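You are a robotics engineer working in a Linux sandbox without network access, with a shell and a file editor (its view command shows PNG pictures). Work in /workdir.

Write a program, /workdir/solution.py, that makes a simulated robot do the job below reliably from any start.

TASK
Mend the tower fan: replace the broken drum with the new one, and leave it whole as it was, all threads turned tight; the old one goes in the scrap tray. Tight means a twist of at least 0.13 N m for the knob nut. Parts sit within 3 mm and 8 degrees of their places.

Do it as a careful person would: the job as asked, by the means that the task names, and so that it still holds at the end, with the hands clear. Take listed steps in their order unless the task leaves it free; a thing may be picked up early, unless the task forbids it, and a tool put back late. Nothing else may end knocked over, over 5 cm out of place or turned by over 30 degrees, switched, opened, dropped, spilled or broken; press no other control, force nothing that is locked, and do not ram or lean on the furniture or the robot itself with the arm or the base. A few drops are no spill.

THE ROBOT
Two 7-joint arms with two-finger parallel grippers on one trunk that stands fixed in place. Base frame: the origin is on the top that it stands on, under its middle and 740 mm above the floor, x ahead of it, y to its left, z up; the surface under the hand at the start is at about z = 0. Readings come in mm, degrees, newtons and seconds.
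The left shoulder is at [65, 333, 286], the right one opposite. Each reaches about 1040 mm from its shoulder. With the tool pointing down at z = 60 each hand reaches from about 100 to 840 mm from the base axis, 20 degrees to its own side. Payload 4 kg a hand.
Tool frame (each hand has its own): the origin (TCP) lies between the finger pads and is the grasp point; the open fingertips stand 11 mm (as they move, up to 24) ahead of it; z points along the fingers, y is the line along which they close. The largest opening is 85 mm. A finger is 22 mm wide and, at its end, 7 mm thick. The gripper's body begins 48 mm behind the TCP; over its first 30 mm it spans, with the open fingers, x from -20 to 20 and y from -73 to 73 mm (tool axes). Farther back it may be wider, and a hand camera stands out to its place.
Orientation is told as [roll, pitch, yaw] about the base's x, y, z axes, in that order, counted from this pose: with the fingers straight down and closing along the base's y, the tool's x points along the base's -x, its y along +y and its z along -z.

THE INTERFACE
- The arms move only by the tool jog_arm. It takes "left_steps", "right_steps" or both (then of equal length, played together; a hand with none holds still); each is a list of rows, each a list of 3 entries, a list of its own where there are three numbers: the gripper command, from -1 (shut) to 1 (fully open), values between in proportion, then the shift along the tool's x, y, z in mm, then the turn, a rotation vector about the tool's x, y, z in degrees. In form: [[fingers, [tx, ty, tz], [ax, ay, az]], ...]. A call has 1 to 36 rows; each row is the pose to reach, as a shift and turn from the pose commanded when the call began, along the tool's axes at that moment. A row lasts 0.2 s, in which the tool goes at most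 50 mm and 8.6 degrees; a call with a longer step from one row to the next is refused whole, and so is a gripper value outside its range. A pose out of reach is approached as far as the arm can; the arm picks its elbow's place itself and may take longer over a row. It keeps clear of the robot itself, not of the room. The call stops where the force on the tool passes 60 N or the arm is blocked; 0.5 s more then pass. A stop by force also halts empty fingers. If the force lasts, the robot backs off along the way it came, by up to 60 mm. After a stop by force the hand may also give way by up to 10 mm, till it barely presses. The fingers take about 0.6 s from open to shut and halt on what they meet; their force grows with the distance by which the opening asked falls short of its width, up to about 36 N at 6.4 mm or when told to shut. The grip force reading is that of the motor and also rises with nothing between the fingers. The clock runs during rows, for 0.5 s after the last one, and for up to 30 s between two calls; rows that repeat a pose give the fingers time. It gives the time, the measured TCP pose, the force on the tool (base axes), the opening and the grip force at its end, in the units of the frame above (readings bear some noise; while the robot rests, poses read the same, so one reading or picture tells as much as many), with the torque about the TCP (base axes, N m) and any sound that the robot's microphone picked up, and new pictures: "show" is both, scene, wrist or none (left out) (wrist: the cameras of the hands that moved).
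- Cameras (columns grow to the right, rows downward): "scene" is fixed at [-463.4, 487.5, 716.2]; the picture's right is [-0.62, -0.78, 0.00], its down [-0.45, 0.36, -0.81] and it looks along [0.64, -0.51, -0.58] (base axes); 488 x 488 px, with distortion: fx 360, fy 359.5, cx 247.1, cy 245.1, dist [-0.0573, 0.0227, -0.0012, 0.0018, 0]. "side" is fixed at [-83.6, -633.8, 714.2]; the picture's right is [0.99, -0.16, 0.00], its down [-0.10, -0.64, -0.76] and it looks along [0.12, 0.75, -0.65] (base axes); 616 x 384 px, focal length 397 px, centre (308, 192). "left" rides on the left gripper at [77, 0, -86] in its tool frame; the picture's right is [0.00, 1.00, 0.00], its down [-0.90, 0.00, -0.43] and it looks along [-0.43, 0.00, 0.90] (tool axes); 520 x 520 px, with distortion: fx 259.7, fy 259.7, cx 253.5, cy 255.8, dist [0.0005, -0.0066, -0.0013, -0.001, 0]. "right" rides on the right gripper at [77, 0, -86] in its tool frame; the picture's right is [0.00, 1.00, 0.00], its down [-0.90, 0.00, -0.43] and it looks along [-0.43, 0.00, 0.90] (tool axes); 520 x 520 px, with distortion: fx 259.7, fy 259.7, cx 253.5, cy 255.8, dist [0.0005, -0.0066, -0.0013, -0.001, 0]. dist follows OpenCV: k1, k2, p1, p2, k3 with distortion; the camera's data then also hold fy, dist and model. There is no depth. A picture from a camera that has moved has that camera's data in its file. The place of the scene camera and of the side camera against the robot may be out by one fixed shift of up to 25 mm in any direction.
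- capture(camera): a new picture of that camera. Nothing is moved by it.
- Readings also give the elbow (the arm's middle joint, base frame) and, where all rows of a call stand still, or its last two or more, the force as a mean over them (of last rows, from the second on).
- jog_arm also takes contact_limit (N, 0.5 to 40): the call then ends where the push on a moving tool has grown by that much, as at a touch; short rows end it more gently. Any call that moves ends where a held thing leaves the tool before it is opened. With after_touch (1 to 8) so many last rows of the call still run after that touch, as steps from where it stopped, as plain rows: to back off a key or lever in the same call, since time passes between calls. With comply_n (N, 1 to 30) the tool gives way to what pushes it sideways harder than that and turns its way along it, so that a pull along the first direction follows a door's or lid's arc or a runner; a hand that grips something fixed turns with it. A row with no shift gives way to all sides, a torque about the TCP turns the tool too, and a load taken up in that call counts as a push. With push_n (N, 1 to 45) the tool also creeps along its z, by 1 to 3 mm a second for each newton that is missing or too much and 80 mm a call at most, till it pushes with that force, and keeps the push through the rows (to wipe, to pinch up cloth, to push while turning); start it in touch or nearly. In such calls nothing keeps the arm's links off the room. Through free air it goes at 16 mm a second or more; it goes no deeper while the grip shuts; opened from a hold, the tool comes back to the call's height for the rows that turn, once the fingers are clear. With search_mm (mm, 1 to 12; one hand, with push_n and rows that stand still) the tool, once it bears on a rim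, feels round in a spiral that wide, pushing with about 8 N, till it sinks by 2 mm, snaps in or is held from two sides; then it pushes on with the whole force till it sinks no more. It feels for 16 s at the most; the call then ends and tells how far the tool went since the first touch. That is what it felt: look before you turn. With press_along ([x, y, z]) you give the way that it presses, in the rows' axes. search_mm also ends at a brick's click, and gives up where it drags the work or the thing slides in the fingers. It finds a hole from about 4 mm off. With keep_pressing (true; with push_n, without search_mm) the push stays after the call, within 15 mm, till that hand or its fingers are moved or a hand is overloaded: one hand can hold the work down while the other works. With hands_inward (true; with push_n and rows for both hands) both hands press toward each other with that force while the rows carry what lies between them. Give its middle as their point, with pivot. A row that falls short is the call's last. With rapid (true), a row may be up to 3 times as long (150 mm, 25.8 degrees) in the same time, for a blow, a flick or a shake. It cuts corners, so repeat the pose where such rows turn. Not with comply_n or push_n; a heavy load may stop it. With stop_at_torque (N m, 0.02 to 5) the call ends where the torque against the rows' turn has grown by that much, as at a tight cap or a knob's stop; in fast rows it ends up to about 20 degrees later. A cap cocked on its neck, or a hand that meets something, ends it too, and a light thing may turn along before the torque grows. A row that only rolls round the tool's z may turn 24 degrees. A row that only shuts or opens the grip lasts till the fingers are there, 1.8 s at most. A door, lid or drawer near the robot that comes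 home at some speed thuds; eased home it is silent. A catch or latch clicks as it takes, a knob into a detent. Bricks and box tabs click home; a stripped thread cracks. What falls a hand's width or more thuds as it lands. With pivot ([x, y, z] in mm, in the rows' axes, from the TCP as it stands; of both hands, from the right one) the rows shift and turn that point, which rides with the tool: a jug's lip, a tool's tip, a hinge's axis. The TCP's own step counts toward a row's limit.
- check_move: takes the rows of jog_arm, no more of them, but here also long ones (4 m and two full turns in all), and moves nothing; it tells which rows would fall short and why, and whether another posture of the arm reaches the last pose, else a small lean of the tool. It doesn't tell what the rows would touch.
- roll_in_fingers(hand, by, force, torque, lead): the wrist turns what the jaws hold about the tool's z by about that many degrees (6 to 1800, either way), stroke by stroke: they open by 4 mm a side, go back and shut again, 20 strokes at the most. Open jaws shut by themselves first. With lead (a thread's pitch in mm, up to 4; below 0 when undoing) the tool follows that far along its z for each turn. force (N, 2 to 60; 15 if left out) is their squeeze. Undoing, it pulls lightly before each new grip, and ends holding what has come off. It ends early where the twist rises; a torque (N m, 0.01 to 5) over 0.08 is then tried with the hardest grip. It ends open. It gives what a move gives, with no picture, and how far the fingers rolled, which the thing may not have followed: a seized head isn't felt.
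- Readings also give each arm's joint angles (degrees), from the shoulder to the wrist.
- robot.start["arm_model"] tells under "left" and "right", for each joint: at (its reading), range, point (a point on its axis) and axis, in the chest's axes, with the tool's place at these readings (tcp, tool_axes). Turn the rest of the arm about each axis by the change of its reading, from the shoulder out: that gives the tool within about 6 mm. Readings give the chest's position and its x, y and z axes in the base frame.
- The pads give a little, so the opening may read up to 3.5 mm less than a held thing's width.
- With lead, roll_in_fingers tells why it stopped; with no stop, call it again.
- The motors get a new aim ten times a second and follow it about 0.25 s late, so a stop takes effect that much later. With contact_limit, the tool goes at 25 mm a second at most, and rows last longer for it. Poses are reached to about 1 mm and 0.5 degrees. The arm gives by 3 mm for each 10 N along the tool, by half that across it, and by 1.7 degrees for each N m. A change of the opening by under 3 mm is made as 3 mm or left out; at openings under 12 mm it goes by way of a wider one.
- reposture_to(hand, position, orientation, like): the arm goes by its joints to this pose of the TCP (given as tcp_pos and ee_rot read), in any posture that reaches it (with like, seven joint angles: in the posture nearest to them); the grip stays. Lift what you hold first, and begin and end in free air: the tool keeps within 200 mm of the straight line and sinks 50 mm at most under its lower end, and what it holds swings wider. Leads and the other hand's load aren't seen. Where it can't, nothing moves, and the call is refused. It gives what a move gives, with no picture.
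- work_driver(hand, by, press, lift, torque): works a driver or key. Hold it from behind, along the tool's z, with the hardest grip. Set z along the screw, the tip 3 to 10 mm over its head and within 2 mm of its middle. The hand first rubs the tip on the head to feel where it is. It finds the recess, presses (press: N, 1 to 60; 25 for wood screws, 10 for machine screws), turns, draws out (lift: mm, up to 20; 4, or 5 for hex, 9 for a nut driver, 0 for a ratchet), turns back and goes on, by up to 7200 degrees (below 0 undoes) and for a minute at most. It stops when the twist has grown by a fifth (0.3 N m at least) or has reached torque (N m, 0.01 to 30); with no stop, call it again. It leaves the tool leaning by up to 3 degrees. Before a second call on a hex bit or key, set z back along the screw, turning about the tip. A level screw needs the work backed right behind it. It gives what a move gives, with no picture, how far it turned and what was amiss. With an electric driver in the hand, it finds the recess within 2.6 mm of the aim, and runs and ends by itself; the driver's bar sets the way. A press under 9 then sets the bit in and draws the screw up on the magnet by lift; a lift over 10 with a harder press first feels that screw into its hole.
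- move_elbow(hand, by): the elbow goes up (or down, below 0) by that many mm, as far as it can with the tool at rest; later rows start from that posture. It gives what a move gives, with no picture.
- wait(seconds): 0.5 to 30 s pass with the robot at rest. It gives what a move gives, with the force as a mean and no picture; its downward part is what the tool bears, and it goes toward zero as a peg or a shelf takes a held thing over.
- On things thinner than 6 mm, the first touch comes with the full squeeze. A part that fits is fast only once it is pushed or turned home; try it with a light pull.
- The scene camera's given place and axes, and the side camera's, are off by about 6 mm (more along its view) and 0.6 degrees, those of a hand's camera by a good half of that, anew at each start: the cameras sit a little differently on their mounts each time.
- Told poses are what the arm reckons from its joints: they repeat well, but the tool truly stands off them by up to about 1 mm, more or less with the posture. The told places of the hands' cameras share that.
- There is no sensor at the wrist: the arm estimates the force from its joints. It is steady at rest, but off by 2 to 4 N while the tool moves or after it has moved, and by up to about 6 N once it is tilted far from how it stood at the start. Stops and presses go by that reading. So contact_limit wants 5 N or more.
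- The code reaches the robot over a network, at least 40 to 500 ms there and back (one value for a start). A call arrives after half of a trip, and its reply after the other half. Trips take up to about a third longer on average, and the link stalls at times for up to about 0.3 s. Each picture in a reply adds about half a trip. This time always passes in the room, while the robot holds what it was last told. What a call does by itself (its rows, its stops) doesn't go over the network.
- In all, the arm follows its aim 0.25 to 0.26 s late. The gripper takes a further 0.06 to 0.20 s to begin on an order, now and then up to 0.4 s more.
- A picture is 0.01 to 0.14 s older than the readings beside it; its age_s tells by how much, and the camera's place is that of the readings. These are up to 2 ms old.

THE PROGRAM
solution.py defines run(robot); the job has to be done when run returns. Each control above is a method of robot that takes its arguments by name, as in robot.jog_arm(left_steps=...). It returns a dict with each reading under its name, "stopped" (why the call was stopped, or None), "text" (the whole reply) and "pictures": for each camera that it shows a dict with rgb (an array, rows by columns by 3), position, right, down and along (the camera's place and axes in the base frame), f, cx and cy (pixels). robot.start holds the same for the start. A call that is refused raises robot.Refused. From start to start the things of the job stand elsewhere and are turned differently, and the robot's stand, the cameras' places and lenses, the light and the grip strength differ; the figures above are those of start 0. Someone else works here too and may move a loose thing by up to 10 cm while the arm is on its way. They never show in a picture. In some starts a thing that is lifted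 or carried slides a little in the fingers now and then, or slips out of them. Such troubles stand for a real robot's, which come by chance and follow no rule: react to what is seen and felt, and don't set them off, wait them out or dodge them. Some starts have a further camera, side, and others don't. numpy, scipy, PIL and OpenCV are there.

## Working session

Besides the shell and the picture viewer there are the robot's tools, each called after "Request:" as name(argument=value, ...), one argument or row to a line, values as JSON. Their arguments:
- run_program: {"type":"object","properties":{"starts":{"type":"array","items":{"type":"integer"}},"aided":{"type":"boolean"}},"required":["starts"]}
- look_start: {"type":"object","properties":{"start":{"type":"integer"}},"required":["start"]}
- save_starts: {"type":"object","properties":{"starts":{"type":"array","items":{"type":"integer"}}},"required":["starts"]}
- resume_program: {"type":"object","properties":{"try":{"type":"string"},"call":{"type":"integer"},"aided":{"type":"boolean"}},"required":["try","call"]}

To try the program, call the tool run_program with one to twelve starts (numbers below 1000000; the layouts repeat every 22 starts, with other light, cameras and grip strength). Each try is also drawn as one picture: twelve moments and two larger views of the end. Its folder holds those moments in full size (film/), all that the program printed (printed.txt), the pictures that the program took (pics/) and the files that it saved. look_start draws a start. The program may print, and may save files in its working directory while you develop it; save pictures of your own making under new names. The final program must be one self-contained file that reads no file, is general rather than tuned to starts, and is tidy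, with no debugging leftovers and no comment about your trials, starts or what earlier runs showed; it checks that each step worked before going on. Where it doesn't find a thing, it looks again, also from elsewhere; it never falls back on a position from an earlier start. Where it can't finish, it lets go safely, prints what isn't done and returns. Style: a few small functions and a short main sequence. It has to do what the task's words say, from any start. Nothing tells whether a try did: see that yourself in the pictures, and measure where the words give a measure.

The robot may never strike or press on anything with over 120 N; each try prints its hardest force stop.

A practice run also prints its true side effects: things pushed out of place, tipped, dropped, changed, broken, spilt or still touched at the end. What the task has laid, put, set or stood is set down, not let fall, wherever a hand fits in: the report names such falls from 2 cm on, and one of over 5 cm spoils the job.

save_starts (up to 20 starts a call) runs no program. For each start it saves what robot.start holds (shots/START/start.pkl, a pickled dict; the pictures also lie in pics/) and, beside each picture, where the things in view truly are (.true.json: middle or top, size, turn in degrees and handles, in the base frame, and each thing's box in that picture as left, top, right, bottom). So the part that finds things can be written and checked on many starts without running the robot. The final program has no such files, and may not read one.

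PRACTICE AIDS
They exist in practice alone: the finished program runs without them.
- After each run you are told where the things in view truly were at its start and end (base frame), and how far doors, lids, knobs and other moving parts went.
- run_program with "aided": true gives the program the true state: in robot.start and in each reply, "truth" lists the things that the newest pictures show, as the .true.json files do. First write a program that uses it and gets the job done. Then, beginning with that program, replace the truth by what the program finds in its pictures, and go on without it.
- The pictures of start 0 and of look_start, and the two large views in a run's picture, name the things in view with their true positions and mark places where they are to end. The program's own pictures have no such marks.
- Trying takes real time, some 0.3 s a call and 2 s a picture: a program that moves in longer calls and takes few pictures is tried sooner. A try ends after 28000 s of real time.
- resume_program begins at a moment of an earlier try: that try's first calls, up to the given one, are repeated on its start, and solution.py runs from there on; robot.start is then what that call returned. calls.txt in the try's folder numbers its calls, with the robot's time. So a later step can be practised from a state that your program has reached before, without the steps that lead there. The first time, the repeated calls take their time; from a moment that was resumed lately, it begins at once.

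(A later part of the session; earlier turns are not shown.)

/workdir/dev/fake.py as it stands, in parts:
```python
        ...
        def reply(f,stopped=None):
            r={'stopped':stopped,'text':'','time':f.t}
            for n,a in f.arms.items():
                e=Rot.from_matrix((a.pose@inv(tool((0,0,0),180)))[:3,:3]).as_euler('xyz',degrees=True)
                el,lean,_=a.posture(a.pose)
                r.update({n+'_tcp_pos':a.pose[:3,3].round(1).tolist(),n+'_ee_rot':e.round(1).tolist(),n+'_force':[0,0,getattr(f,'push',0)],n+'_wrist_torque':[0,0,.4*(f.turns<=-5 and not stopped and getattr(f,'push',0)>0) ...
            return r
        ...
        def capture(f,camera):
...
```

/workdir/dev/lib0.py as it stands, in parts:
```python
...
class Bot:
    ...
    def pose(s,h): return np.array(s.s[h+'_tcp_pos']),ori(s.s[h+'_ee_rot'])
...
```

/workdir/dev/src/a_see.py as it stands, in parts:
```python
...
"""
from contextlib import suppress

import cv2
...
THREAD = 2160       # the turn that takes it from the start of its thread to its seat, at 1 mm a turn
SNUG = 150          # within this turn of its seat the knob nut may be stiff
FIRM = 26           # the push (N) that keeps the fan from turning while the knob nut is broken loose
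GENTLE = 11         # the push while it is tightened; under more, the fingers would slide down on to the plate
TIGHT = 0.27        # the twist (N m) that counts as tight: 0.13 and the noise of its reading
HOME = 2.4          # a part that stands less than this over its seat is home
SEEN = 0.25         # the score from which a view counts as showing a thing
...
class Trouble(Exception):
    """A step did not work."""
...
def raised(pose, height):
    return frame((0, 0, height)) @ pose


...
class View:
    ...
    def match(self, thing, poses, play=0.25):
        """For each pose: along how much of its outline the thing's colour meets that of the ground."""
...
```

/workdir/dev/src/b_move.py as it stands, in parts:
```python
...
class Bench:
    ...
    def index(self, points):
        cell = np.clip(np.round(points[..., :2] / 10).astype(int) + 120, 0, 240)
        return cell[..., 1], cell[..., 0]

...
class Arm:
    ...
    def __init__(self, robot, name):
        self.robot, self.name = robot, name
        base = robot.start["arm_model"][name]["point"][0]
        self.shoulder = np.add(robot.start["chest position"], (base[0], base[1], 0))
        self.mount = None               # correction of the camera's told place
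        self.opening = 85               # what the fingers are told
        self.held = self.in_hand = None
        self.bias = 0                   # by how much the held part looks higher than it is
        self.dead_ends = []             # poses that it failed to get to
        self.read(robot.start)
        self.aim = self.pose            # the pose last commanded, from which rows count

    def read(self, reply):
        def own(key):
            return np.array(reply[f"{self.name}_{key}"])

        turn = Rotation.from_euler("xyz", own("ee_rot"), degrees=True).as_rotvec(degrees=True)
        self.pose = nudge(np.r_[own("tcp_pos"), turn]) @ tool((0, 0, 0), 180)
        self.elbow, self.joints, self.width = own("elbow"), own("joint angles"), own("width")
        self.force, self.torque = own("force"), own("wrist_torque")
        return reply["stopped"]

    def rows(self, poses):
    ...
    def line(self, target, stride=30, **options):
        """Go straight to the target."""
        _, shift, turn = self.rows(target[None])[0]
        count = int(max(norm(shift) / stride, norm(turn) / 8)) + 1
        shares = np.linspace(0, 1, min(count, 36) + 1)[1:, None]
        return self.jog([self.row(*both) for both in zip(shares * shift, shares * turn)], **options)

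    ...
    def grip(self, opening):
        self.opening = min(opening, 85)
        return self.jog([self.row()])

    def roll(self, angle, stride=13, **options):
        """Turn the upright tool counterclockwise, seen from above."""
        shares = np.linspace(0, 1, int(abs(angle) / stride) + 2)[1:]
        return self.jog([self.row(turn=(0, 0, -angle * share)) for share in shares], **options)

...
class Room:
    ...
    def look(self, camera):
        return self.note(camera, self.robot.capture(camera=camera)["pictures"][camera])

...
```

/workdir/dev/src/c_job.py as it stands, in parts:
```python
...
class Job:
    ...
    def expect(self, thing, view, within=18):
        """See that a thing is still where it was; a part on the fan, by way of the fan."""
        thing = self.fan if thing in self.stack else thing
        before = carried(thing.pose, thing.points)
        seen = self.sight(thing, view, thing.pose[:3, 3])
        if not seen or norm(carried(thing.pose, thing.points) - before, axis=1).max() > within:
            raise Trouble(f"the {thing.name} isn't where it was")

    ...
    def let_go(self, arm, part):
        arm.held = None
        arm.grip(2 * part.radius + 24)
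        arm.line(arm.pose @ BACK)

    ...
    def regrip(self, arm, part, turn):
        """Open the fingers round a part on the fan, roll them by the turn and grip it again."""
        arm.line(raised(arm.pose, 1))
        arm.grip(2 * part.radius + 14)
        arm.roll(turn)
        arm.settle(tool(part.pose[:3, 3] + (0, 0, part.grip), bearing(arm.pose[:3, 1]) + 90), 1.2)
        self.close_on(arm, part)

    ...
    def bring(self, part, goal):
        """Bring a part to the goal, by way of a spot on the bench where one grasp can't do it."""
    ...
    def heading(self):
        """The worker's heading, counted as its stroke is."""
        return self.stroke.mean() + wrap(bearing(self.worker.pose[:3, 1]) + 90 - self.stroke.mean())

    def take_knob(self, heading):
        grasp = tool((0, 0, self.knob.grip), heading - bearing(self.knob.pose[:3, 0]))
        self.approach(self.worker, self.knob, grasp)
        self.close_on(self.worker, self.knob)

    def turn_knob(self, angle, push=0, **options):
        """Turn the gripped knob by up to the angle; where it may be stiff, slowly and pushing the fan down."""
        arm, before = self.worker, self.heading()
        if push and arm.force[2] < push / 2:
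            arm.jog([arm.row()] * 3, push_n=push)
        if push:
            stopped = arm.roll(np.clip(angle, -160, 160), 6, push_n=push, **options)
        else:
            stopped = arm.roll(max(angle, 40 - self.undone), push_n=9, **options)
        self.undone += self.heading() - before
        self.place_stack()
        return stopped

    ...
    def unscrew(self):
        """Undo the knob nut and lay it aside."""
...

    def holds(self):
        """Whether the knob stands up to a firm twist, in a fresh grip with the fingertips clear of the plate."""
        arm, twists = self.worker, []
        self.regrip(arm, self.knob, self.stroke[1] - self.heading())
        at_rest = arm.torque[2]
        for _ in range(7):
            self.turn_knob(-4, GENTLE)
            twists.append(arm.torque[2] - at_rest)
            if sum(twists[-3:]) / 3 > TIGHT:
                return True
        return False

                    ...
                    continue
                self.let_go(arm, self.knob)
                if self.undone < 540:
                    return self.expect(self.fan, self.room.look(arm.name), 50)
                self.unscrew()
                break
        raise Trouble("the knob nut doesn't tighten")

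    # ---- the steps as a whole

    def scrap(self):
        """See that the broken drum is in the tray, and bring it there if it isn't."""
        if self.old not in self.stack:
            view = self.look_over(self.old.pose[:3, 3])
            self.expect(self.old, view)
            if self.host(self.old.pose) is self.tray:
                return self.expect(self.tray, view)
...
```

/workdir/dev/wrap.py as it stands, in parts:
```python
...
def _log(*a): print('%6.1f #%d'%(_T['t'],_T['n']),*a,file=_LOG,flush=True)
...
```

```bash
cd /workdir && cat dev/x_twist.py; cat dev/build.sh; cat dev/wrap.py | head -120; dev/kn 030 105 25 50; ls runs/030_start105
```

```text
# practice only: twist against the seat with several pushes, tips clear
def run(robot):
    job = Job(robot); job.persist(job.begin); arm = job.worker; low, high = job.stroke
    def truth():
        robot.capture(camera=arm.name); T = _T["truth"]; return np.array([T["tower fan foot"]["yaw"], T["knob nut"]["yaw"]])
    def trial(tag, push, n=7, sign=-1):
        a = truth(); job.regrip(arm, job.knob, (low + high) / 2 + trial.k * 17 - job.heading()); trial.k = (trial.k + 1) % 5
        z0 = arm.pose[2, 3]; r0 = arm.torque[2]; arm.jog([arm.row()] * 3, push_n=push); rest = arm.torque[2]; tw = []
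        for _ in range(n):
            arm.roll(sign * 4, 6, push_n=push); tw.append(arm.torque[2] - rest)
        _log("RES", tag, "push", push, "rest %.2f %.2f" % (r0, rest), _r(tw, 2), "sink %.1f Fz %.0f" % (z0 - arm.pose[2, 3], arm.force[2]), "fan,knob", wrap(truth() - a))
    trial.k = 0
    job.take_knob((low + high) / 2)
    for push in (10, 14): trial("seat", push)
    for _ in range(2):
        job.regrip(arm, job.knob, low - job.heading()); job.turn_knob(100, True)
    job.sight(job.fan, job.room.look(arm.name), job.fan.pose[:3, 3]); job.place_stack()
    for push in (14, 14, 14): trial("loose", push, 5)
    for _ in range(4):
        a = truth(); job.regrip(arm, job.knob, high - job.heading()); h = job.heading(); arm.jog([arm.row()] * 3, push_n=14)
        stopped = arm.roll(max(low - h, -160), 6, push_n=14, stop_at_torque=0.3)
        _log("RES stroke turned %.0f" % (h - job.heading()), bool(stopped), "fan,knob", wrap(truth() - a))
        if stopped: break
    for push in (14, 18): trial("again", push)
    job.let_go(arm, job.knob)
#!/bin/bash
# build.sh [final] [extra.py]
cd /workdir; cat dev/src/a_see.py dev/src/b_move.py dev/src/c_job.py > dev/sol.py
if [ "$1" == final ]; then cp dev/sol.py solution.py; else
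{ cat dev/sol.py; [ -n "$1" ] && cat $1; echo; echo "_STEPS='find get_ready stand_by approach hold_over find_key set_down fit_on bring unscrew screw_on relay take_stock scrap withdraw fell_on_fan'.split()"; cat dev/wrap.py; } > solution.py; fi
python3 -m py_compile solution.py && wc -l dev/sol.py


# ======== development wrapper (not part of the final program) ========
import time as _time, json as _json, traceback as _tb, pickle as _pk
_LOG=open('log.txt','w'); _T={'t':0,'n':0,'truth':{},'cpu':0}
_NAMES={'fan':'tower fan foot','scrap tray':'scrap tray','broken drum':'broken drum','new drum':'drum','sleeve':'louvre sleeve','top plate':'top plate','knob nut':'knob nut'}
def _log(*a): print('%6.1f #%d'%(_T['t'],_T['n']),*a,file=_LOG,flush=True)
def _r(v,n=1): return np.round(np.asarray(v,float),n).tolist()
def _p(P): return None if P is None else '%s y%.1f t%.1f'%(_r(P[:3,3]),bearing(P[:3,0]),np.degrees(np.arccos(min(1,abs(P[2,2])))))
def _tr(t):
    x=_T['truth'].get(_NAMES[t.name])
    return '' if not x else 'TRUE %s z%s y%s t%s'%(x['centre'][:2],x['foot_top_z'][0],x['yaw'],x['tilt'])
class _Proxy:
    def __init__(s,r): s._r=r; s.start=r.start; s.Refused=r.Refused; _T['truth'].update({t['name']:t for t in r.start.get('truth',[]) if 'centre' in t})
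    def __getattr__(s,n):
        f=getattr(s._r,n)
        def g(**k):
            r=f(**k); _T['n']+=1; _T['t']=r.get('time',_T['t'])
            if n=='capture':
                _T['truth'].update({t['name']:t for t in r.get('truth',[]) if 'centre' in t}); _log('   capture',k['camera'])
                if 'truth' in r: _json.dump(r['truth'],open('truth_%03d.json'%_T['n'],'w'))
            elif n=='check_move':
                if 'short' in r['text']: _log('   CHECK',r['text'][:260])
            else:
                h=k.get('hand') or ('left' if 'left_steps' in k else 'right'); rows=k.get(h+'_steps',[])
                ex=[l for l in r['text'].split('\n') if not l.startswith(('left_','right_','time','chest','left joints','right joints','stopped'))]
                _log('  ',n[:4],h[0],len(rows),{a:b for a,b in k.items() if a[-5:]!='steps' and a not in('show','hand')} or '',(_r(rows[-1][1]),_r(rows[-1][2],0)) if rows else '','->',r[h+'_tcp_pos'],r[h+'_ee_rot'],'F',r[h+'_force'],'Tz',r[h+'_wrist_torque'][2],'w',r[h+'_width'],'q',np.round(r[h+'_joint angles']).astype(int).tolist(),'STOP '+r['stopped'][:110] if r['stopped'] else '',ex or '')
            return r
        return g
def _wrap(cls,name,after=None):
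    f=getattr(cls,name)
    def g(s,*a,**k):
        if not after: _log('>',name,*[getattr(x,'name',getattr(x,'__name__','')) for x in a])
        t=_time.process_time()
        try: r=f(s,*a,**k)
        except Trouble as e: (getattr(e,'seen',0) or _log('! TROUBLE in',name,e)); e.seen=1; raise
        if after: _log('=',name,after(s,a,r),'cpu %.1f'%(_time.process_time()-t))
        return r
    setattr(cls,name,g)
_fit=fit
def fit(views,things,poses,*a,**k):
    r=_fit(views,things,poses,*a,**k); _log('   fit',[(t.name,_p(p),round(float(c),2)) for t,p,c in zip(things,*r[1:])],'' if views[0].exact else 'dz%.1f'%r[0][2,3]); return r
for _n in _STEPS: 
    for _c in(Job,Room):
        if hasattr(_c,_n): _wrap(_c,_n)
_wrap(Job,'sight',lambda s,a,r:'%s %s %s %s'%(a[0].name,bool(r),_p(a[0].pose),_tr(a[0])))
_wrap(Job,'weigh',lambda s,a,r:'%s %.2f'%(a[0].name,r[0]))
_wrap(Job,'holds',lambda s,a,r:'%s undone %.0f'%(r,s.undone))
_wrap(Job,'comes_off',lambda s,a,r:'%s undone %.0f'%(r,s.undone))
_wrap(Job,'lower',lambda s,a,r:'%s %.1f'%(a[0].held.name,r))
for _m in('hold','watch_slide'): _wrap(Job,_m,lambda s,a,r:'%s %s inhand %s %s'%(a[0].held.name,_p(a[0].pose@a[0].in_hand),_p(a[0].in_hand),_tr(a[0].held)))
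_wrap(Job,'plan',lambda s,a,r:'%s cost %.1f %s %s'%(a[0].name,r[0],r[1] and r[1].name,_p(r[2])))
_wrap(Job,'choose_worker',lambda s,a,r:'%s %s'%(s.worker.name,_r(s.stroke)))
_wrap(Job,'calibrate',lambda s,a,r:'%s %s %s %s'%(_r(s.worker.mount[:3,3]),_r(Rotation.from_matrix(s.worker.mount[:3,:3]).as_rotvec(degrees=True),2),_p(s.fan.pose),_tr(s.fan)))
_wrap(Room,'route',lambda s,a,r:'%s %d rows to %s cost %s z %s'%(a[0].name,len(r),_r(a[0].polar(a[1]),0),_r(s.cost(a[0],r[::-3][::-1],a[0].width,en_route=True)),np.round(r[::-3,2,3][::-1]).astype(int).tolist()))
_run=run
def run(robot):
    t=_time.time()
    try: _run(_Proxy(robot))
    except Exception: _log(_tb.format_exc()); print(_tb.format_exc()[-300:])
    _log('END real %.0f cpu %.0f'%(_time.time()-t,_time.process_time()))
#27 n4  turn 10.0 z 236.2 yaw 92.3 Fz 0.7 T -0.17
#29 n6 {'contact_limit': 8} turn 0.0 z 209.9 yaw 92.3 Fz 1.8 T -0.03
#30 n9 {'contact_limit': 8} turn 0.0 z 169.8 yaw 92.3 Fz 1.1 T -0.03
#31 n1  turn 0.0 z 165.4 yaw 92.3 Fz 2.4 T 0.05
#33 n1  turn 0.0 z 165.8 yaw 92.3 Fz 2.5 T -0.13
#34 n3 {'push_n': 26} turn 0.0 z 161.9 yaw 92.5 Fz 20.1 T 0.13
#35 n27 {'push_n': 26} turn -160.0 z 161.8 yaw -108.2 Fz 27.0 T -0.1
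#36 n1  turn -0.0 z 164.3 yaw -107.9 Fz -0.8 T -0.05
#37 n1  turn 0.0 z 163.9 yaw -107.9 Fz 2.5 T -0.08
#38 n13  turn 160.0 z 163.7 yaw 92.7 Fz 2.0 T 0.06
#39 n1  turn -0.0 z 165.8 yaw 92.9 Fz 0.5 T 0.05
#40 n1  turn 0.0 z 165.8 yaw 92.9 Fz -0.3 T 0.11
#41 n24 {'push_n': 9} turn -300.0 z 165.5 yaw 32.8 Fz 8.8 T -0.06
#42 n1  turn -0.0 z 165.7 yaw 32.8 Fz 0.1 T -0.05
#43 n1  turn 0.0 z 166.0 yaw 32.9 Fz 1.4 T -0.17
#44 n24  turn 301.0 z 165.1 yaw 92.3 Fz 1.6 T 0.04
#45 n1  turn -0.0 z 166.8 yaw 92.5 Fz 0.4 T -0.02
#46 n1  turn 0.0 z 167.0 yaw 92.5 Fz 3.0 T -0.06
#47 n24 {'push_n': 9} turn -300.0 z 166.7 yaw 32.3 Fz 10.2 T -0.04
#48 n1  turn 0.0 z 167.3 yaw 32.3 Fz -2.6 T 0.06
#49 n1  turn 0.0 z 168.6 yaw 32.2 Fz 1.2 T 0.08
#50 n24  turn 300.0 z 168.3 yaw 92.3 Fz 0.8 T -0.12
calls.txt
film
film.png
log.txt
pics
printed.txt
solution.py
truth_006.json
truth_009.json
truth_012.json
truth_015.json
truth_018.json
truth_021.json
truth_025.json
truth_028.json
truth_032.json
truth_084.json
truth_086.json
truth_090.json
truth_095.json
truth_098.json
truth_103.json
truth_105.json
truth_109.json
truth_114.json
truth_117.json
truth_121.json
truth_123.json
truth_127.json
truth_132.json
truth_135.json
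truth_139.json
truth_141.json
truth_145.json
truth_150.json
truth_153.json
truth_157.json
truth_159.json
truth_163.json
truth_168.json
truth_179.json
truth_184.json
truth_186.json
truth_191.json
truth_197.json
truth_200.json
truth_204.json
truth_206.json
truth_210.json
truth_218.json
truth_221.json
truth_225.json
truth_227.json
truth_231.json
truth_239.json
truth_242.json
truth_247.json
truth_249.json
truth_253.json
truth_369.json
truth_373.json
truth_377.json
truth_392.json
truth_395.json
```

```bash
cd /workdir && cat > dev/t25.py <<'E'
import sys,glob,re,numpy as np
def calls(d):
    out=[]
    for l in open(d+'/log.txt'):
        m=re.match(r"\s*([\d.]+) #(\d+) +jog_ (.) (\d+) (\{[^}]*\})? *\(\[([^]]*)\], \[([^]]*)\]\) -> \[([^]]*)\] \[([^]]*)\] F \[([^]]*)\] Tz (\S+) w (\S+) q \[([^]]*)\]",l)
        if m:
            f=lambda s:[float(x) for x in s.split(',')]
            out.append(dict(n=int(m[2]),rows=int(m[4]),opt=m[5] or '',sh=f(m[6]),turn=f(m[7])[2],pos=f(m[8]),F=f(m[10]),T=float(m[11]),w=float(m[12]),q=f(m[13]),stop='STOP' in l))
        elif re.search(r'= holds|RES|> screw_on|> unscrew|> scrap',l): out.append(dict(note=l.strip()))
    return out
if __name__=='__main__':
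  for d in sorted(glob.glob('runs/%s_start*'%sys.argv[1])):
    c=calls(d); print(d)
    free=[]
    for i,x in enumerate(c):
        if 'note' in x:
            if 'holds' in x['note'] or 'RES seat' in x['note'] or 'RES loose' in x['note'] or 'RES again' in x['note']:
                j=i-1; st=[]
                while 'note' in c[j]: j-=1
                while 'note' not in c[j] and abs(c[j]['turn'])==4: st.insert(0,c[j]); j-=1
                pre=[y['T'] for y in c[j-4:j+1] if 'T' in y]
                q7=st[0]['q'][6]
                near=[y['T'] for y in free if abs(y['q'][6]-q7)<40]; al=[y['T'] for y in free]
                print('  %-28s pre %s (%.2f) near %.2f n%d sd %.2f all %.2f | %s mean %.2f sink %s'%(re.sub(r'.*(holds|RES) ','',x['note'])[:20],pre,np.mean(pre),np.mean(near),len(near),np.std(near),np.mean(al),[y['T'] for y in st],np.mean([y['T'] for y in st]),np.round(-np.diff([c[j]['pos'][2]]+[y['pos'][2] for y in st]),1).tolist()))
            if 'screw_on' in x['note']: free=[]
        elif 38<x['w']<56 and x['pos'][2]<180: free.append(x)
E
python3 dev/t25.py 030 2>&1 | cut -c1-260; python3 dev/t25.py 029 2>&1 | grep -E "runs|loose" | cut -c1-230
```

```text
runs/030_start1007
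  False undone 400 cpu         pre [0.07, 0.21, 0.14, 0.19, 0.19] (0.16) near 0.21 n16 sd 0.08 all 0.21 | [0.21, 0.16, 0.28, 0.16, 0.21, 0.29, 0.1] mean 0.20 sink [0.1, 0.1, -0.0, 0.1, -0.0, -0.0, 0.1]
  False undone 244 cpu         pre [0.35, 0.08, 0.09, 0.09, 0.1] (0.14) near 0.19 n18 sd 0.08 all 0.21 | [0.25, 0.06, 0.15, 0.1, 0.06, 0.21, 0.18] mean 0.14 sink [0.1, 0.1, -0.0, 0.1, 0.1, -0.0, 0.1]
  True undone -10 cpu          pre [0.33, 0.1, -0.08, -0.02, 0.1] (0.09) near 0.18 n20 sd 0.10 all 0.20 | [0.18, 0.27, 0.29, 0.32] mean 0.27 sink [0.1, 0.1, -0.0, -0.0]
runs/030_start103
  True undone -40 cpu          pre [0.1, 0.15, 0.27, 0.33, 0.22] (0.21) near 0.19 n20 sd 0.07 all 0.19 | [0.39, 0.5, 0.43, 0.5, 0.67, 0.63, 0.76] mean 0.55 sink [-0.0, -0.0, 0.1, 0.1, 0.4, 0.1, 0.2]
runs/030_start104
  True undone -33 cpu          pre [0.07, -0.07, -0.13, -0.12, -0.12] (-0.07) near 0.12 n17 sd 0.09 all 0.10 | [0.11, 0.22, 0.28] mean 0.20 sink [0.1, 0.2, 0.1]
runs/030_start105
  False undone 1733 cp         pre [0.07, -0.07, -0.08, 0.06, 0.07] (0.01) near -0.09 n6 sd 0.07 all -0.03 | [-0.18, 0.05, -0.11, -0.05, -0.03, -0.14, -0.05] mean -0.07 sink [0.1, -0.0, 0.1, -0.1, 0.1, -0.0, 0.1]
  False undone 219 cpu         pre [-0.02, -0.06, 0.11, 0.04, 0.06] (0.03) near -0.04 n19 sd 0.08 all -0.03 | [-0.09, -0.05, -0.12, -0.03, -0.02, -0.06, 0.05] mean -0.05 sink [0.2, 0.2, 0.1, -0.0, 0.1, -0.0, 0.1]
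  False undone -47 cpu         pre [-0.13, -0.02, -0.07, -0.04, -0.06] (-0.06) near -0.04 n21 sd 0.08 all -0.03 | [0.06, 0.05, 0.15, 0.1, 0.16, 0.06, 0.19] mean 0.11 sink [0.2, 0.1, 0.3, 0.7, 0.7, 0.6, 0.4]
  False undone -166 cp         pre [0.04, -0.12, -0.01, -0.02, -0.02] (-0.03) near -0.05 n23 sd 0.08 all -0.03 | [0.1, -0.08, 0.05, 0.27, 0.12, 0.03, 0.07] mean 0.08 sink [0.3, 0.3, 0.4, 0.1, 0.2, 0.2, 0.2]
  True undone -236 cpu         pre [-0.01, 0.04, -0.12, -0.21, -0.11] (-0.08) near -0.03 n5 sd 0.05 all -0.03 | [0.07, 0.17, 0.16] mean 0.13 sink [0.9, 0.9, 0.8]
runs/030_start106
  True undone -33 cpu          pre [0.04, -0.02, 0.09, 0.06, 0.04] (0.04) near 0.04 n37 sd 0.06 all 0.04 | [0.2, 0.34, 0.32, 0.38] mean 0.31 sink [0.7, 0.7, 0.2, 0.2]
runs/030_start107
  True undone -38 cpu          pre [-0.18, -0.08, -0.05, -0.11, -0.16] (-0.12) near 0.01 n21 sd 0.08 all -0.02 | [0.19, 0.17, 0.39] mean 0.25 sink [0.3, 0.4, 0.3]
runs/030_start108
  True undone -50 cpu          pre [0.12, 0.16, 0.12, 0.14, 0.26] (0.16) near 0.06 n45 sd 0.08 all 0.06 | [0.42, 0.35, 0.3, 0.2, 0.46, 0.59] mean 0.39 sink [0.8, 0.6, 0.6, 0.8, 0.4, 0.2]
runs/030_start109
  True undone -36 cpu          pre [-0.03, -0.1, 0.02, -0.01, -0.07] (-0.04) near -0.04 n32 sd 0.06 all -0.03 | [0.21, 0.3, 0.26, 0.44] mean 0.30 sink [0.2, 0.1, 0.4, 0.1]
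runs/030_start55
  True undone -41 cpu          pre [0.08, 0.16, 0.22, 0.14, 0.16] (0.15) near 0.05 n16 sd 0.09 all 0.09 | [0.69, 0.64] mean 0.67 sink [-0.0, 0.1]
runs/030_start86
  False undone 275 cpu         pre [0.03, -0.03, -0.07, -0.08, -0.1] (-0.05) near -0.06 n14 sd 0.04 all -0.05 | [-0.01, 0.04, 0.07, 0.0, 0.05, -0.02, -0.02] mean 0.02 sink [0.1, -0.0, -0.0, 0.1, -0.0, -0.0, 0.1]
  True undone -63 cpu          pre [0.02, -0.03, -0.01, -0.01, -0.03] (-0.01) near -0.05 n19 sd 0.04 all -0.04 | [0.19, 0.22, 0.18, 0.13, 0.34, 0.47] mean 0.26 sink [1.0, 0.3, 0.8, 0.5, 0.4, 0.4]
runs/030_start90
  True undone -45 cpu          pre [0.1, 0.05, 0.01, 0.08, 0.1] (0.07) near 0.12 n20 sd 0.06 all 0.12 | [0.26, 0.28, 0.32, 0.41, 0.4] mean 0.33 sink [1.0, 0.7, 0.8, 0.5, 0.1]
runs/030_start99
  False undone 59 cpu          pre [-0.04, 0.07, 0.17, 0.18, 0.19] (0.11) near -0.02 n16 sd 0.08 all -0.04 | [0.17, 0.22, 0.06, 0.12, 0.06, 0.06, 0.0] mean 0.10 sink [-0.0, -0.0, 0.1, -0.0, -0.0, 0.1, -0.0]
  True undone -42 cpu          pre [-0.12, -0.09, -0.02, -0.03, -0.03] (-0.06) near -0.02 n18 sd 0.07 all -0.05 | [0.22, 0.27, 0.29] mean 0.26 sink [0.3, 0.3, 0.5]
runs/029_start1001
  loose push 14 rest 0         pre [-0.01, -0.03, -0.04, 0.02, -0.03] (-0.02) near -0.01 n10 sd 0.04 all -0.01 | [-0.09, 0.0, -0.05, 0.0, -0.01] mean -0.03 sink [-0.0, 0.1, -0.0, -0.0, -0.0]
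  loose push 14 rest -         pre [-0.02, 0.01, -0.01, -0.01, -0.01] (-0.01) near -0.01 n7 sd 0.02 all -0.01 | [0.03, 0.03, 0.01, 0.0, 0.0] mean 0.01 sink [-0.0, -0.0, -0.0, -0.0, -0.0]
  loose push 14 rest -         pre [0.01, -0.12, -0.08, -0.08, -0.09] (-0.07) near -0.04 n7 sd 0.04 all -0.02 | [0.0, 0.0, 0.0, -0.03, -0.02] mean -0.01 sink [-0.1, 0.1, 0.1, 0.1, 0.1]
runs/029_start1007
  loose push 14 rest 0         pre [0.1, 0.13, 0.2, 0.19, 0.16] (0.16) near 0.25 n10 sd 0.07 all 0.20 | [0.17, 0.21, 0.11, 0.37, 0.24] mean 0.22 sink [0.1, -0.0, 0.1, -0.0, 0.1]
  loose push 14 rest 0         pre [0.29, 0.07, 0.19, 0.2, 0.25] (0.20) near 0.24 n12 sd 0.09 all 0.20 | [0.38, 0.25, 0.35, 0.11, 0.33] mean 0.28 sink [-0.0, 0.1, -0.0, 0.1, -0.0]
  loose push 14 rest 0         pre [0.2, 0.17, 0.23, 0.15, 0.28] (0.21) near 0.18 n9 sd 0.05 all 0.20 | [0.36, 0.28, 0.27, 0.4, 0.18] mean 0.30 sink [-0.0, 0.1, -0.0, 0.1, 0.1]
runs/029_start1010
  loose push 14 rest -         pre [0.0, -0.05, -0.11, -0.07, -0.1] (-0.07) near 0.00 n14 sd 0.09 all 0.01 | [-0.01, -0.17, -0.03, 0.05, -0.08] mean -0.05 sink [-0.0, 0.1, -0.0, -0.0, 0.1]
  loose push 14 rest 0         pre [-0.06, 0.07, 0.09, 0.09, 0.09] (0.06) near 0.00 n16 sd 0.09 all 0.01 | [-0.08, -0.08, 0.02, 0.08, -0.04] mean -0.02 sink [-0.0, -0.0, 0.1, -0.0, -0.3]
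  loose push 14 rest -         pre [-0.02, -0.16, -0.14, -0.08, -0.09] (-0.10) near -0.04 n11 sd 0.08 all -0.00 | [-0.14, 0.05, 0.06, -0.17, 0.06] mean -0.03 sink [-0.0, -0.0, 0.1, -0.0, -0.0]
runs/029_start55
  loose push 14 rest 0         pre [0.06, 0.0, 0.15, 0.18, 0.22] (0.12) near 0.12 n9 sd 0.10 all 0.11 | [0.12, 0.0, 0.02, 0.13, 0.07] mean 0.07 sink [-0.0, -0.0, -0.0, -0.0, -0.0]
  loose push 14 rest 0         pre [0.21, -0.02, 0.1, 0.19, 0.04] (0.10) near 0.11 n7 sd 0.08 all 0.11 | [0.03, 0.06, 0.17, 0.07, 0.16] mean 0.10 sink [-0.1, 0.2, -0.1, -0.0, -0.1]
  loose push 14 rest 0         pre [0.16, 0.13, 0.18, 0.09, 0.08] (0.13) near 0.10 n7 sd 0.07 all 0.11 | [0.17, 0.0, 0.05, 0.07, 0.18] mean 0.09 sink [-0.0, -0.0, 0.1, -0.0, -0.0]
runs/029_start79
  loose push 14 rest -         pre [-0.14, -0.16, -0.12, -0.14, -0.16] (-0.14) near -0.07 n12 sd 0.07 all -0.08 | [-0.05, -0.1, -0.02, -0.09, -0.07] mean -0.07 sink [0.1, -0.0, 0.1, -0.0, 0.1]
  loose push 14 rest -         pre [-0.1, -0.13, -0.15, -0.17, -0.2] (-0.15) near -0.11 n9 sd 0.04 all -0.09 | [-0.18, -0.15, -0.12, 0.02, -0.08] mean -0.10 sink [0.3, 0.1, -0.0, 0.1, 0.1]
  loose push 14 rest -         pre [-0.09, -0.03, -0.03, -0.15, -0.15] (-0.09) near -0.11 n9 sd 0.05 all -0.08 | [-0.05, -0.1, -0.17, -0.04, -0.07] mean -0.09 sink [0.1, -0.0, 0.1, -0.0, 0.1]
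runs/029_start86
  loose push 14 rest -         pre [-0.05, -0.02, -0.11, -0.1, -0.1] (-0.08) near -0.07 n11 sd 0.03 all -0.05 | [-0.06, -0.07, -0.04, 0.01, -0.1] mean -0.05 sink [-0.0, 0.1, 0.1, 0.2, 0.1]
  loose push 14 rest -         pre [-0.13, -0.02, -0.04, -0.04, -0.05] (-0.06) near -0.07 n13 sd 0.03 all -0.05 | [-0.06, -0.06, 0.06, 0.09, 0.03] mean 0.01 sink [0.1, 0.2, 0.3, 0.2, 0.3]
  loose push 14 rest -         pre [0.07, 0.01, 0.02, -0.03, -0.02] (0.01) near -0.03 n9 sd 0.05 all -0.04 | [0.02, 0.01, -0.16, -0.1, -0.05] mean -0.06 sink [0.2, 0.2, -0.3, -0.0, 0.2]
runs/029_start90
  loose push 14 rest 0         pre [0.11, 0.1, 0.15, 0.16, 0.18] (0.14) near 0.09 n10 sd 0.05 all 0.11 | [0.26, 0.22, 0.28, 0.22, 0.2] mean 0.24 sink [0.5, 0.3, 0.1, -0.0, 0.1]
  loose push 14 rest 0         pre [0.25, 0.15, 0.15, 0.17, 0.14] (0.17) near 0.11 n12 sd 0.06 all 0.12 | [0.22, 0.2, 0.19, 0.22, 0.19] mean 0.20 sink [0.2, 0.3, 0.1, 0.8, 0.1]
  loose push 14 rest 0         pre [0.23, 0.12, 0.11, 0.0, 0.0] (0.09) near 0.14 n9 sd 0.04 all 0.12 | [0.14, 0.07, 0.07, 0.08, 0.13] mean 0.10 sink [0.7, 0.2, 0.1, 0.2, 0.2]
runs/029_start99
  loose push 14 rest -         pre [0.04, -0.27, -0.14, -0.16, -0.16] (-0.14) near -0.13 n10 sd 0.10 all -0.10 | [-0.1, -0.09, -0.2, -0.11, -0.23] mean -0.15 sink [-0.0, -0.0, 0.1, 0.2, -0.0]
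  loose push 14 rest -         pre [-0.21, -0.19, -0.11, -0.05, -0.04] (-0.12) near -0.19 n7 sd 0.05 all -0.11 | [-0.11, -0.15, 0.0, -0.1, -0.13] mean -0.10 sink [0.1, -0.0, 0.1, -0.0, -0.0]
  loose push 14 rest 0         pre [-0.07, -0.07, -0.04, 0.09, 0.09] (-0.00) near -0.13 n7 sd 0.07 all -0.10 | [0.08, 0.06, -0.03, -0.05, -0.01] mean 0.01 sink [0.1, -0.0, 0.1, -0.0, -0.0]
```

```bash
cd /workdir && cp -r dev/src dev/src_030 && python3 - <<'E'
import re
def sub(f,a,b):
    s=open(f).read(); assert s.count(a)==1,(f,a,s.count(a)); open(f,'w').write(s.replace(a,b))
A,B,C=['dev/src/%s.py'%n for n in('a_see','b_move','c_job')]
sub(A,"from contextlib import suppress\n","from collections import deque\nfrom contextlib import suppress\n")
sub(A,"""FIRM = 26           # the push (N) that keeps the fan from turning while the knob nut is broken loose
GENTLE = 11         # the push while it is tightened; under more, the fingers would slide down on to the plate
TIGHT = 0.27        # the twist (N m) that counts as tight: 0.13 and the noise of its reading
""","""FIRM = 26           # the push (N) that keeps the fan from turning under the hardest twist
GENTLE = 11         # the push while the twist is felt; under more, the fingers would slide down on to the plate
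TIGHT = 0.26        # the twist (N m) that counts as tight: 0.13 and the noise of its reading
""")
sub(B,"""        self.dead_ends = []             # poses that it failed to get to
""","""        self.dead_ends = []             # poses that it failed to get to
        self.idle = deque(maxlen=20)    # what the twist has lately read with open fingers
""")
sub(B,"""        self.force, self.torque = own("force"), own("wrist_torque")
        return reply["stopped"]
""","""        self.force, twist = own("force"), own("wrist_torque")[2]
        if self.opening:
            self.idle.append(twist)
        self.twist = twist - np.mean(self.idle)
        return reply["stopped"]
""")
sub(C,"""            stopped = arm.roll(np.clip(angle, -160, 160), 6, push_n=push, **options)
""","""            stopped = arm.roll(min(angle, 160), 6, push_n=push, **options)
""")
s=open(C).read()
a=s.index("    def holds(self):"); b=s.index("    # ---- the steps as a whole")
s=s[:a]+'''    def run_down(self):
        """Give the knob a stroke toward its seat; tells whether it may be there."""
        low, high = self.stroke
        if not low + 30 < self.heading() < high + 10:
            self.regrip(self.worker, self.knob, high - self.heading())
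        turn = max(low - self.heading(), -10 - self.undone)
        return self.turn_knob(turn, GENTLE * (self.undone < SNUG), stop_at_torque=0.3) or self.undone <= 0

    def holds(self):
        """Whether the knob stands up to a twist in a fresh grip. Weak fingers slip round it and sink."""
        arm, twists = self.worker, []
        self.regrip(arm, self.knob, self.stroke[1] - self.heading())
        height = arm.pose[2, 3]
        for _ in range(7):
            self.turn_knob(-4, GENTLE)
            twists.append(arm.twist)
            slipping = arm.pose[2, 3] < height - 2
            if sum(twists[-3:]) / 3 > (TIGHT / 3 if slipping else TIGHT):
                return True
        return False

    def screw_on(self):
        """Set the knob nut on its thread, run it down until it holds, and give it a last hard twist."""
        arm = self.worker
        if self.knob in self.stack:
            self.take_knob(self.stroke[1])
        else:
            self.bring(self.knob, self.on_fan)
        while self.undone > -THREAD / 2:
            if self.undone > 0 and not self.run_down():
                continue
            if self.holds() and (self.undone < 0 or self.holds()):      # twice, if it is sooner than due
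                if self.undone > THREAD / 4:
                    self.let_go(arm, self.knob)
                    self.unscrew()
                    break
                self.turn_knob(-20, FIRM)
                arm.line(raised(arm.pose, 1))
                self.let_go(arm, self.knob)
                return self.expect(self.fan, self.room.look(arm.name), 50)
        raise Trouble("the knob nut doesn't tighten")

'''+s[b:]
open(C,'w').write(s)
E
grep -n "torque" dev/src/*.py; grep -n "torque\|push_n" dev/fake*.py dev/fk | head -20; dev/build.sh
```

```text
dev/src/b_move.py:72:        self.force, twist = own("force"), own("wrist_torque")[2]
dev/src/c_job.py:341:        arm.roll(min(self.room.free_roll(arm, skip)[1], 12), 2, push_n=6, stop_at_torque=0.25)
dev/src/c_job.py:347:                arm.roll(max(ahead, -50), 2, push_n=6, stop_at_torque=0.25)
dev/src/c_job.py:461:        return self.turn_knob(turn, GENTLE * (self.undone < SNUG), stop_at_torque=0.3) or self.undone <= 0
dev/fake.py:30:                r.update({n+'_tcp_pos':a.pose[:3,3].round(1).tolist(),n+'_ee_rot':e.round(1).tolist(),n+'_force':[0,0,getattr(f,'push',0)],n+'_wrist_torque':[0,0,.4*(f.turns<=-5 and not stopped and getattr(f,'push',0)>0)],n+'_width':round(float(a.width),1),n+'_joint angles':[0,lean,0,0,0,0,a.q7],n+'_elbow':el})
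dev/fake.py:64:            f.push=k.get('push_n',0); A=a.aim.copy(); stop=None; f.t+=.7+.2*len(rows)
dev/fake.py:67:                if 'push_n' in k: a.pose[2,3]=before[2,3]
dev/fake.py:85:                        if f.turns<-10 and k.get('stop_at_torque'): f.turns=-10; a.pose=before; stop='torque'; break
dev/fake.py:91:                        if 'push_n' in k and p is j.sleeve and under<-2:
dev/fake.py:92:                            a.pose=frame((0,0,under))@a.pose; p.pose=a.pose@a.in_hand; stop='torque'; break
dev/fake.py:101:            f.push*=not stop; a.aim=a.pose.copy() if stop else a.pose@frame((0,0,.55*k['push_n'])) if 'push_n' in k else A@S[-1]
1234 dev/sol.py
```

```bash
cd /workdir && cat > dev/x_nip.py <<'E'

# practice only: true knob turn round the last steps
def _yaws(job, tag):
    job.room.robot.capture(camera=job.worker.name); T = _T["truth"]
    _log("YAW", tag, "undone %.0f" % job.undone, "fan", T["tower fan foot"]["yaw"], T["tower fan foot"]["centre"][:2], "knob", T["knob nut"]["yaw"], "twist %.2f base %.2f z %.1f" % (job.worker.twist, np.mean(job.worker.idle), job.worker.pose[2, 3]))
_h0, _k0 = Job.holds, Job.turn_knob
def _holds(self):
    _yaws(self, "before"); r = _h0(self); _yaws(self, "after %s" % r); return r
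def _turn(self, angle, push=0, **k):
    r = _k0(self, angle, push, **k)
    if push == FIRM and angle < 0: _yaws(self, "nip")
    return r
Job.holds, Job.turn_knob = _holds, _turn
E
dev/build.sh dev/x_nip.py; timeout 500 dev/fk 3 8 2>&1 | tail -8; dev/build.sh dev/x_nip.py
```

```text
1234 dev/sol.py
3 FAIL t452 cpu53 lifts 9 {'leaflet': (9, '#158'), 'play': (25, '#152')} ", T["tower fan foot"]["yaw"], T["tower fan foot"]["centre"][:2], "knob", T["knob nut"]["yaw"], "twist %.2f base %.2f z %.1f" % (job.worker.twist, np.mean(job.worker.idle), job.worker.pose[2, 3])) |                                                         ~^^^^^^^^^^^^^^^^^^ | KeyError: 'tower fan foot' |  | 
8 FAIL t522 cpu49 lifts 8 {'fall': (25, '#213')} ", T["tower fan foot"]["yaw"], T["tower fan foot"]["centre"][:2], "knob", T["knob nut"]["yaw"], "twist %.2f base %.2f z %.1f" % (job.worker.twist, np.mean(job.worker.idle), job.worker.pose[2, 3])) |                                                         ~^^^^^^^^^^^^^^^^^^ | KeyError: 'tower fan foot' |  | 
1234 dev/sol.py
```

Request:
run_program(
  starts=[105,90,86,1007,104,55,99,108],
  aided=true,
)

```text
start 105: the program ran to its end; ended at 651 s after 352 calls; force stops 0; side effects: none; picture: runs/031_start105/film.png
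truly, at the start (base frame, mm): tower fan foot middle [226.0, 71.0, 74.0], turned -96.0 degrees; drum middle [72.0, 221.0, 45.0], turned -9.0 degrees; louvre sleeve middle [226.0, 71.0, 75.0], turned -96.0 degrees; top plate middle [226.0, 71.0, 131.0], turned -96.0 degrees; knob nut middle [226.0, 71.0, 147.0], turned -96.0 degrees; broken drum middle [226.0, 71.0, 76.0], turned -96.0 degrees; scrap tray top [112.0, -158.0, 4.0], turned -61.0 degrees; tower fan leaflet middle [420.0, 230.0, 133.0], turned -97.0 degrees
truly, at the end (base frame, mm): tower fan foot middle [227.0, 71.0, 74.0], turned -102.0 degrees; drum middle [228.0, 71.0, 76.0], turned -30.0 degrees; louvre sleeve middle [227.0, 71.0, 75.0], turned -102.0 degrees; top plate middle [227.0, 71.0, 131.0], turned -29.0 degrees; knob nut middle [227.0, 71.0, 147.0], turned -87.0 degrees; broken drum middle [111.0, -158.0, 49.0], turned 151.0 degrees; scrap tray top [112.0, -158.0, 4.0], turned -61.0 degrees; blower drum carton middle [500.0, -320.0, 55.0], turned -88.0 degrees; scrap tray middle [112.0, -158.0, 14.0], turned -61.0 degrees; tower fan leaflet middle [420.0, 230.0, 133.0], turned -97.0 degrees

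start 90: the program ran to its end; ended at 605 s after 330 calls; force stops 0; side effects: none; picture: runs/031_start90/film.png
truly, at the start (base frame, mm): tower fan foot middle [63.0, 147.0, 74.0], turned 117.0 degrees; drum middle [235.0, 224.0, 45.0], turned 117.0 degrees; louvre sleeve middle [63.0, 147.0, 75.0], turned 117.0 degrees; top plate middle [63.0, 147.0, 131.0], turned 117.0 degrees; knob nut middle [63.0, 147.0, 147.0], turned 117.0 degrees; broken drum middle [63.0, 147.0, 76.0], turned 117.0 degrees; scrap tray top [186.0, 528.0, 4.0], turned 79.0 degrees; scrap tray middle [186.0, 528.0, 14.0], turned 79.0 degrees
truly, at the end (base frame, mm): tower fan foot middle [64.0, 146.0, 74.0], turned 118.0 degrees; drum middle [63.0, 146.0, 76.0], turned 126.0 degrees; louvre sleeve middle [64.0, 146.0, 75.0], turned 118.0 degrees; top plate middle [64.0, 146.0, 131.0], turned -166.0 degrees; knob nut middle [64.0, 146.0, 147.0], turned 107.0 degrees; broken drum middle [198.0, 526.0, 49.0], turned -152.0 degrees; scrap tray top [186.0, 528.0, 4.0], turned 79.0 degrees; tower fan leaflet middle [-190.0, 176.0, 133.0], turned 98.0 degrees

start 86: the program ran to its end; ended at 631 s after 333 calls; force stops 0; side effects: none; picture: runs/031_start86/film.png
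truly, at the start (base frame, mm): tower fan foot middle [102.0, 169.0, 74.0], turned -20.0 degrees; drum middle [105.0, 34.0, 45.0], turned 14.0 degrees; louvre sleeve middle [102.0, 169.0, 75.0], turned -20.0 degrees; top plate middle [102.0, 169.0, 131.0], turned -20.0 degrees; knob nut middle [102.0, 169.0, 147.0], turned -20.0 degrees; scrap tray top [195.0, -202.0, 4.0], turned -112.0 degrees; tower fan leaflet middle [428.0, 209.0, 133.0], turned -102.0 degrees
truly, at the end (base frame, mm): tower fan foot middle [105.0, 167.0, 74.0], turned -20.0 degrees; drum middle [105.0, 167.0, 76.0], turned 14.0 degrees; louvre sleeve middle [106.0, 168.0, 75.0], turned -20.0 degrees; top plate middle [106.0, 167.0, 131.0], turned 55.0 degrees; knob nut middle [105.0, 167.0, 147.0], turned -14.0 degrees; broken drum middle [196.0, -203.0, 49.0], turned -81.0 degrees; scrap tray top [195.0, -202.0, 4.0], turned -112.0 degrees; scrap tray middle [195.0, -202.0, 14.0], turned -112.0 degrees; tower fan leaflet middle [428.0, 209.0, 133.0], turned -102.0 degrees
Trouble: the sleeve isn't where it was

start 1007: the program ran to its end; ended at 924 s after 460 calls; force stops 0; side effects: none; picture: runs/031_start1007/film.png
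truly, at the start (base frame, mm): tower fan foot middle [226.0, 71.0, 74.0], turned -96.0 degrees; drum middle [72.0, 221.0, 45.0], turned -9.0 degrees; louvre sleeve middle [226.0, 71.0, 75.0], turned -96.0 degrees; top plate middle [226.0, 71.0, 131.0], turned -96.0 degrees; knob nut middle [226.0, 71.0, 147.0], turned -96.0 degrees; broken drum middle [226.0, 71.0, 76.0], turned -96.0 degrees; scrap tray top [112.0, -158.0, 4.0], turned -61.0 degrees; tower fan leaflet middle [420.0, 230.0, 133.0], turned -97.0 degrees
truly, at the end (base frame, mm): tower fan foot middle [226.0, 74.0, 74.0], turned -96.0 degrees; drum middle [227.0, 74.0, 76.0], turned -25.0 degrees; louvre sleeve middle [226.0, 74.0, 75.0], turned -97.0 degrees; top plate middle [226.0, 74.0, 131.0], turned -31.0 degrees; knob nut middle [226.0, 74.0, 147.0], turned -91.0 degrees; broken drum middle [111.0, -156.0, 49.0], turned 169.0 degrees; scrap tray top [112.0, -158.0, 4.0], turned -61.0 degrees; blower drum carton middle [500.0, -320.0, 55.0], turned -88.0 degrees; tower fan leaflet middle [420.0, 230.0, 133.0], turned -97.0 degrees; scrap tray middle [112.0, -158.0, 14.0], turned -61.0 degrees
Trouble: the right hand finds no way
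Trouble: the knob nut has slipped out of the fingers
Trouble: the knob nut is not to be found
Trouble: the knob nut is not to be found

start 104: the program ran to its end; ended at 569 s after 302 calls; force stops 0; side effects: none; picture: runs/031_start104/film.png
truly, at the start (base frame, mm): tower fan foot middle [214.0, 76.0, 74.0], turned -106.0 degrees; drum middle [95.0, 201.0, 45.0], turned -176.0 degrees; louvre sleeve middle [214.0, 76.0, 75.0], turned -106.0 degrees; top plate middle [214.0, 76.0, 131.0], turned -106.0 degrees; knob nut middle [214.0, 76.0, 147.0], turned -106.0 degrees; broken drum middle [214.0, 76.0, 76.0], turned -106.0 degrees; scrap tray top [205.0, -119.0, 4.0], turned 133.0 degrees; tower fan leaflet middle [522.0, 94.0, 133.0], turned -89.0 degrees; scrap tray middle [205.0, -119.0, 14.0], turned 133.0 degrees; blower drum carton middle [500.0, -320.0, 55.0], turned -88.0 degrees
truly, at the end (base frame, mm): tower fan foot middle [214.0, 75.0, 74.0], turned -100.0 degrees; drum middle [214.0, 75.0, 76.0], turned 163.0 degrees; louvre sleeve middle [214.0, 76.0, 75.0], turned -103.0 degrees; top plate middle [215.0, 75.0, 131.0], turned -28.0 degrees; knob nut middle [214.0, 75.0, 147.0], turned -116.0 degrees; broken drum middle [205.0, -119.0, 49.0], turned -117.0 degrees; scrap tray top [205.0, -119.0, 4.0], turned 133.0 degrees; blower drum carton middle [500.0, -320.0, 55.0], turned -88.0 degrees; tower fan leaflet middle [522.0, 94.0, 133.0], turned -89.0 degrees; scrap tray middle [205.0, -119.0, 14.0], turned 133.0 degrees

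start 55: the program ran to its end; ended at 636 s after 340 calls; force stops 0; side effects: none; picture: runs/031_start55/film.png
truly, at the start (base frame, mm): tower fan foot middle [86.0, -91.0, 74.0], turned -30.0 degrees; drum middle [186.0, -181.0, 45.0], turned 158.0 degrees; louvre sleeve middle [86.0, -91.0, 75.0], turned -30.0 degrees; top plate middle [86.0, -91.0, 131.0], turned -30.0 degrees; knob nut middle [86.0, -91.0, 147.0], turned -30.0 degrees; broken drum middle [86.0, -91.0, 76.0], turned -30.0 degrees; scrap tray top [395.0, -453.0, 4.0], turned -16.0 degrees; scrap tray middle [395.0, -453.0, 14.0], turned -16.0 degrees; tower fan leaflet middle [230.0, 29.0, 133.0], turned -45.0 degrees; blower drum carton middle [721.0, -297.0, 55.0], turned -43.0 degrees
truly, at the end (base frame, mm): tower fan foot middle [88.0, -89.0, 74.0], turned -37.0 degrees; drum middle [88.0, -90.0, 76.0], turned 140.0 degrees; louvre sleeve middle [88.0, -89.0, 75.0], turned -38.0 degrees; top plate middle [88.0, -89.0, 131.0], turned -38.0 degrees; knob nut middle [88.0, -89.0, 147.0], turned -71.0 degrees; broken drum middle [396.0, -452.0, 49.0], turned -26.0 degrees; scrap tray top [395.0, -453.0, 4.0], turned -16.0 degrees; tower fan leaflet middle [230.0, 29.0, 133.0], turned -45.0 degrees; scrap tray middle [395.0, -453.0, 14.0], turned -16.0 degrees; blower drum carton middle [721.0, -297.0, 55.0], turned -43.0 degrees

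start 99: the program ran to its end; ended at 723 s after 363 calls; force stops 0; side effects: none; picture: runs/031_start99/film.png
truly, at the start (base frame, mm): tower fan foot middle [86.0, -91.0, 74.0], turned -30.0 degrees; drum middle [186.0, -181.0, 45.0], turned 158.0 degrees; louvre sleeve middle [86.0, -91.0, 75.0], turned -30.0 degrees; top plate middle [86.0, -91.0, 131.0], turned -30.0 degrees; knob nut middle [86.0, -91.0, 147.0], turned -30.0 degrees; scrap tray top [395.0, -453.0, 4.0], turned -16.0 degrees; scrap tray middle [395.0, -453.0, 14.0], turned -16.0 degrees; tower fan leaflet middle [230.0, 29.0, 133.0], turned -45.0 degrees; blower drum carton middle [721.0, -297.0, 55.0], turned -43.0 degrees
truly, at the end (base frame, mm): tower fan foot middle [90.0, -91.0, 74.0], turned -31.0 degrees; drum middle [89.0, -92.0, 76.0], turned 148.0 degrees; louvre sleeve middle [90.0, -92.0, 75.0], turned -31.0 degrees; top plate middle [90.0, -91.0, 131.0], turned 36.0 degrees; knob nut middle [90.0, -91.0, 147.0], turned -71.0 degrees; broken drum middle [396.0, -453.0, 49.0], turned -56.0 degrees; scrap tray top [395.0, -453.0, 4.0], turned -16.0 degrees; tower fan leaflet middle [230.0, 29.0, 133.0], turned -45.0 degrees; scrap tray middle [395.0, -453.0, 14.0], turned -16.0 degrees; blower drum carton middle [721.0, -297.0, 55.0], turned -43.0 degrees

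start 108: the program ran to its end; ended at 853 s after 464 calls; force stops 0; side effects: none; picture: runs/031_start108/film.png
truly, at the start (base frame, mm): tower fan foot middle [102.0, 169.0, 74.0], turned -20.0 degrees; drum middle [105.0, 34.0, 45.0], turned 14.0 degrees; louvre sleeve middle [102.0, 169.0, 75.0], turned -20.0 degrees; top plate middle [102.0, 169.0, 131.0], turned -20.0 degrees; knob nut middle [102.0, 169.0, 147.0], turned -20.0 degrees; scrap tray top [195.0, -202.0, 4.0], turned -112.0 degrees; tower fan leaflet middle [428.0, 209.0, 133.0], turned -102.0 degrees; scrap tray middle [195.0, -202.0, 14.0], turned -112.0 degrees
truly, at the end (base frame, mm): tower fan foot middle [105.0, 171.0, 74.0], turned -20.0 degrees; drum middle [105.0, 171.0, 76.0], turned 15.0 degrees; louvre sleeve middle [105.0, 171.0, 75.0], turned -19.0 degrees; top plate middle [105.0, 171.0, 131.0], turned 95.0 degrees; knob nut middle [105.0, 171.0, 147.0], turned 170.0 degrees; broken drum middle [195.0, -200.0, 49.0], turned -42.0 degrees; scrap tray top [195.0, -202.0, 4.0], turned -112.0 degrees; scrap tray middle [195.0, -202.0, 14.0], turned -112.0 degrees; tower fan leaflet middle [428.0, 209.0, 133.0], turned -102.0 degrees
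```

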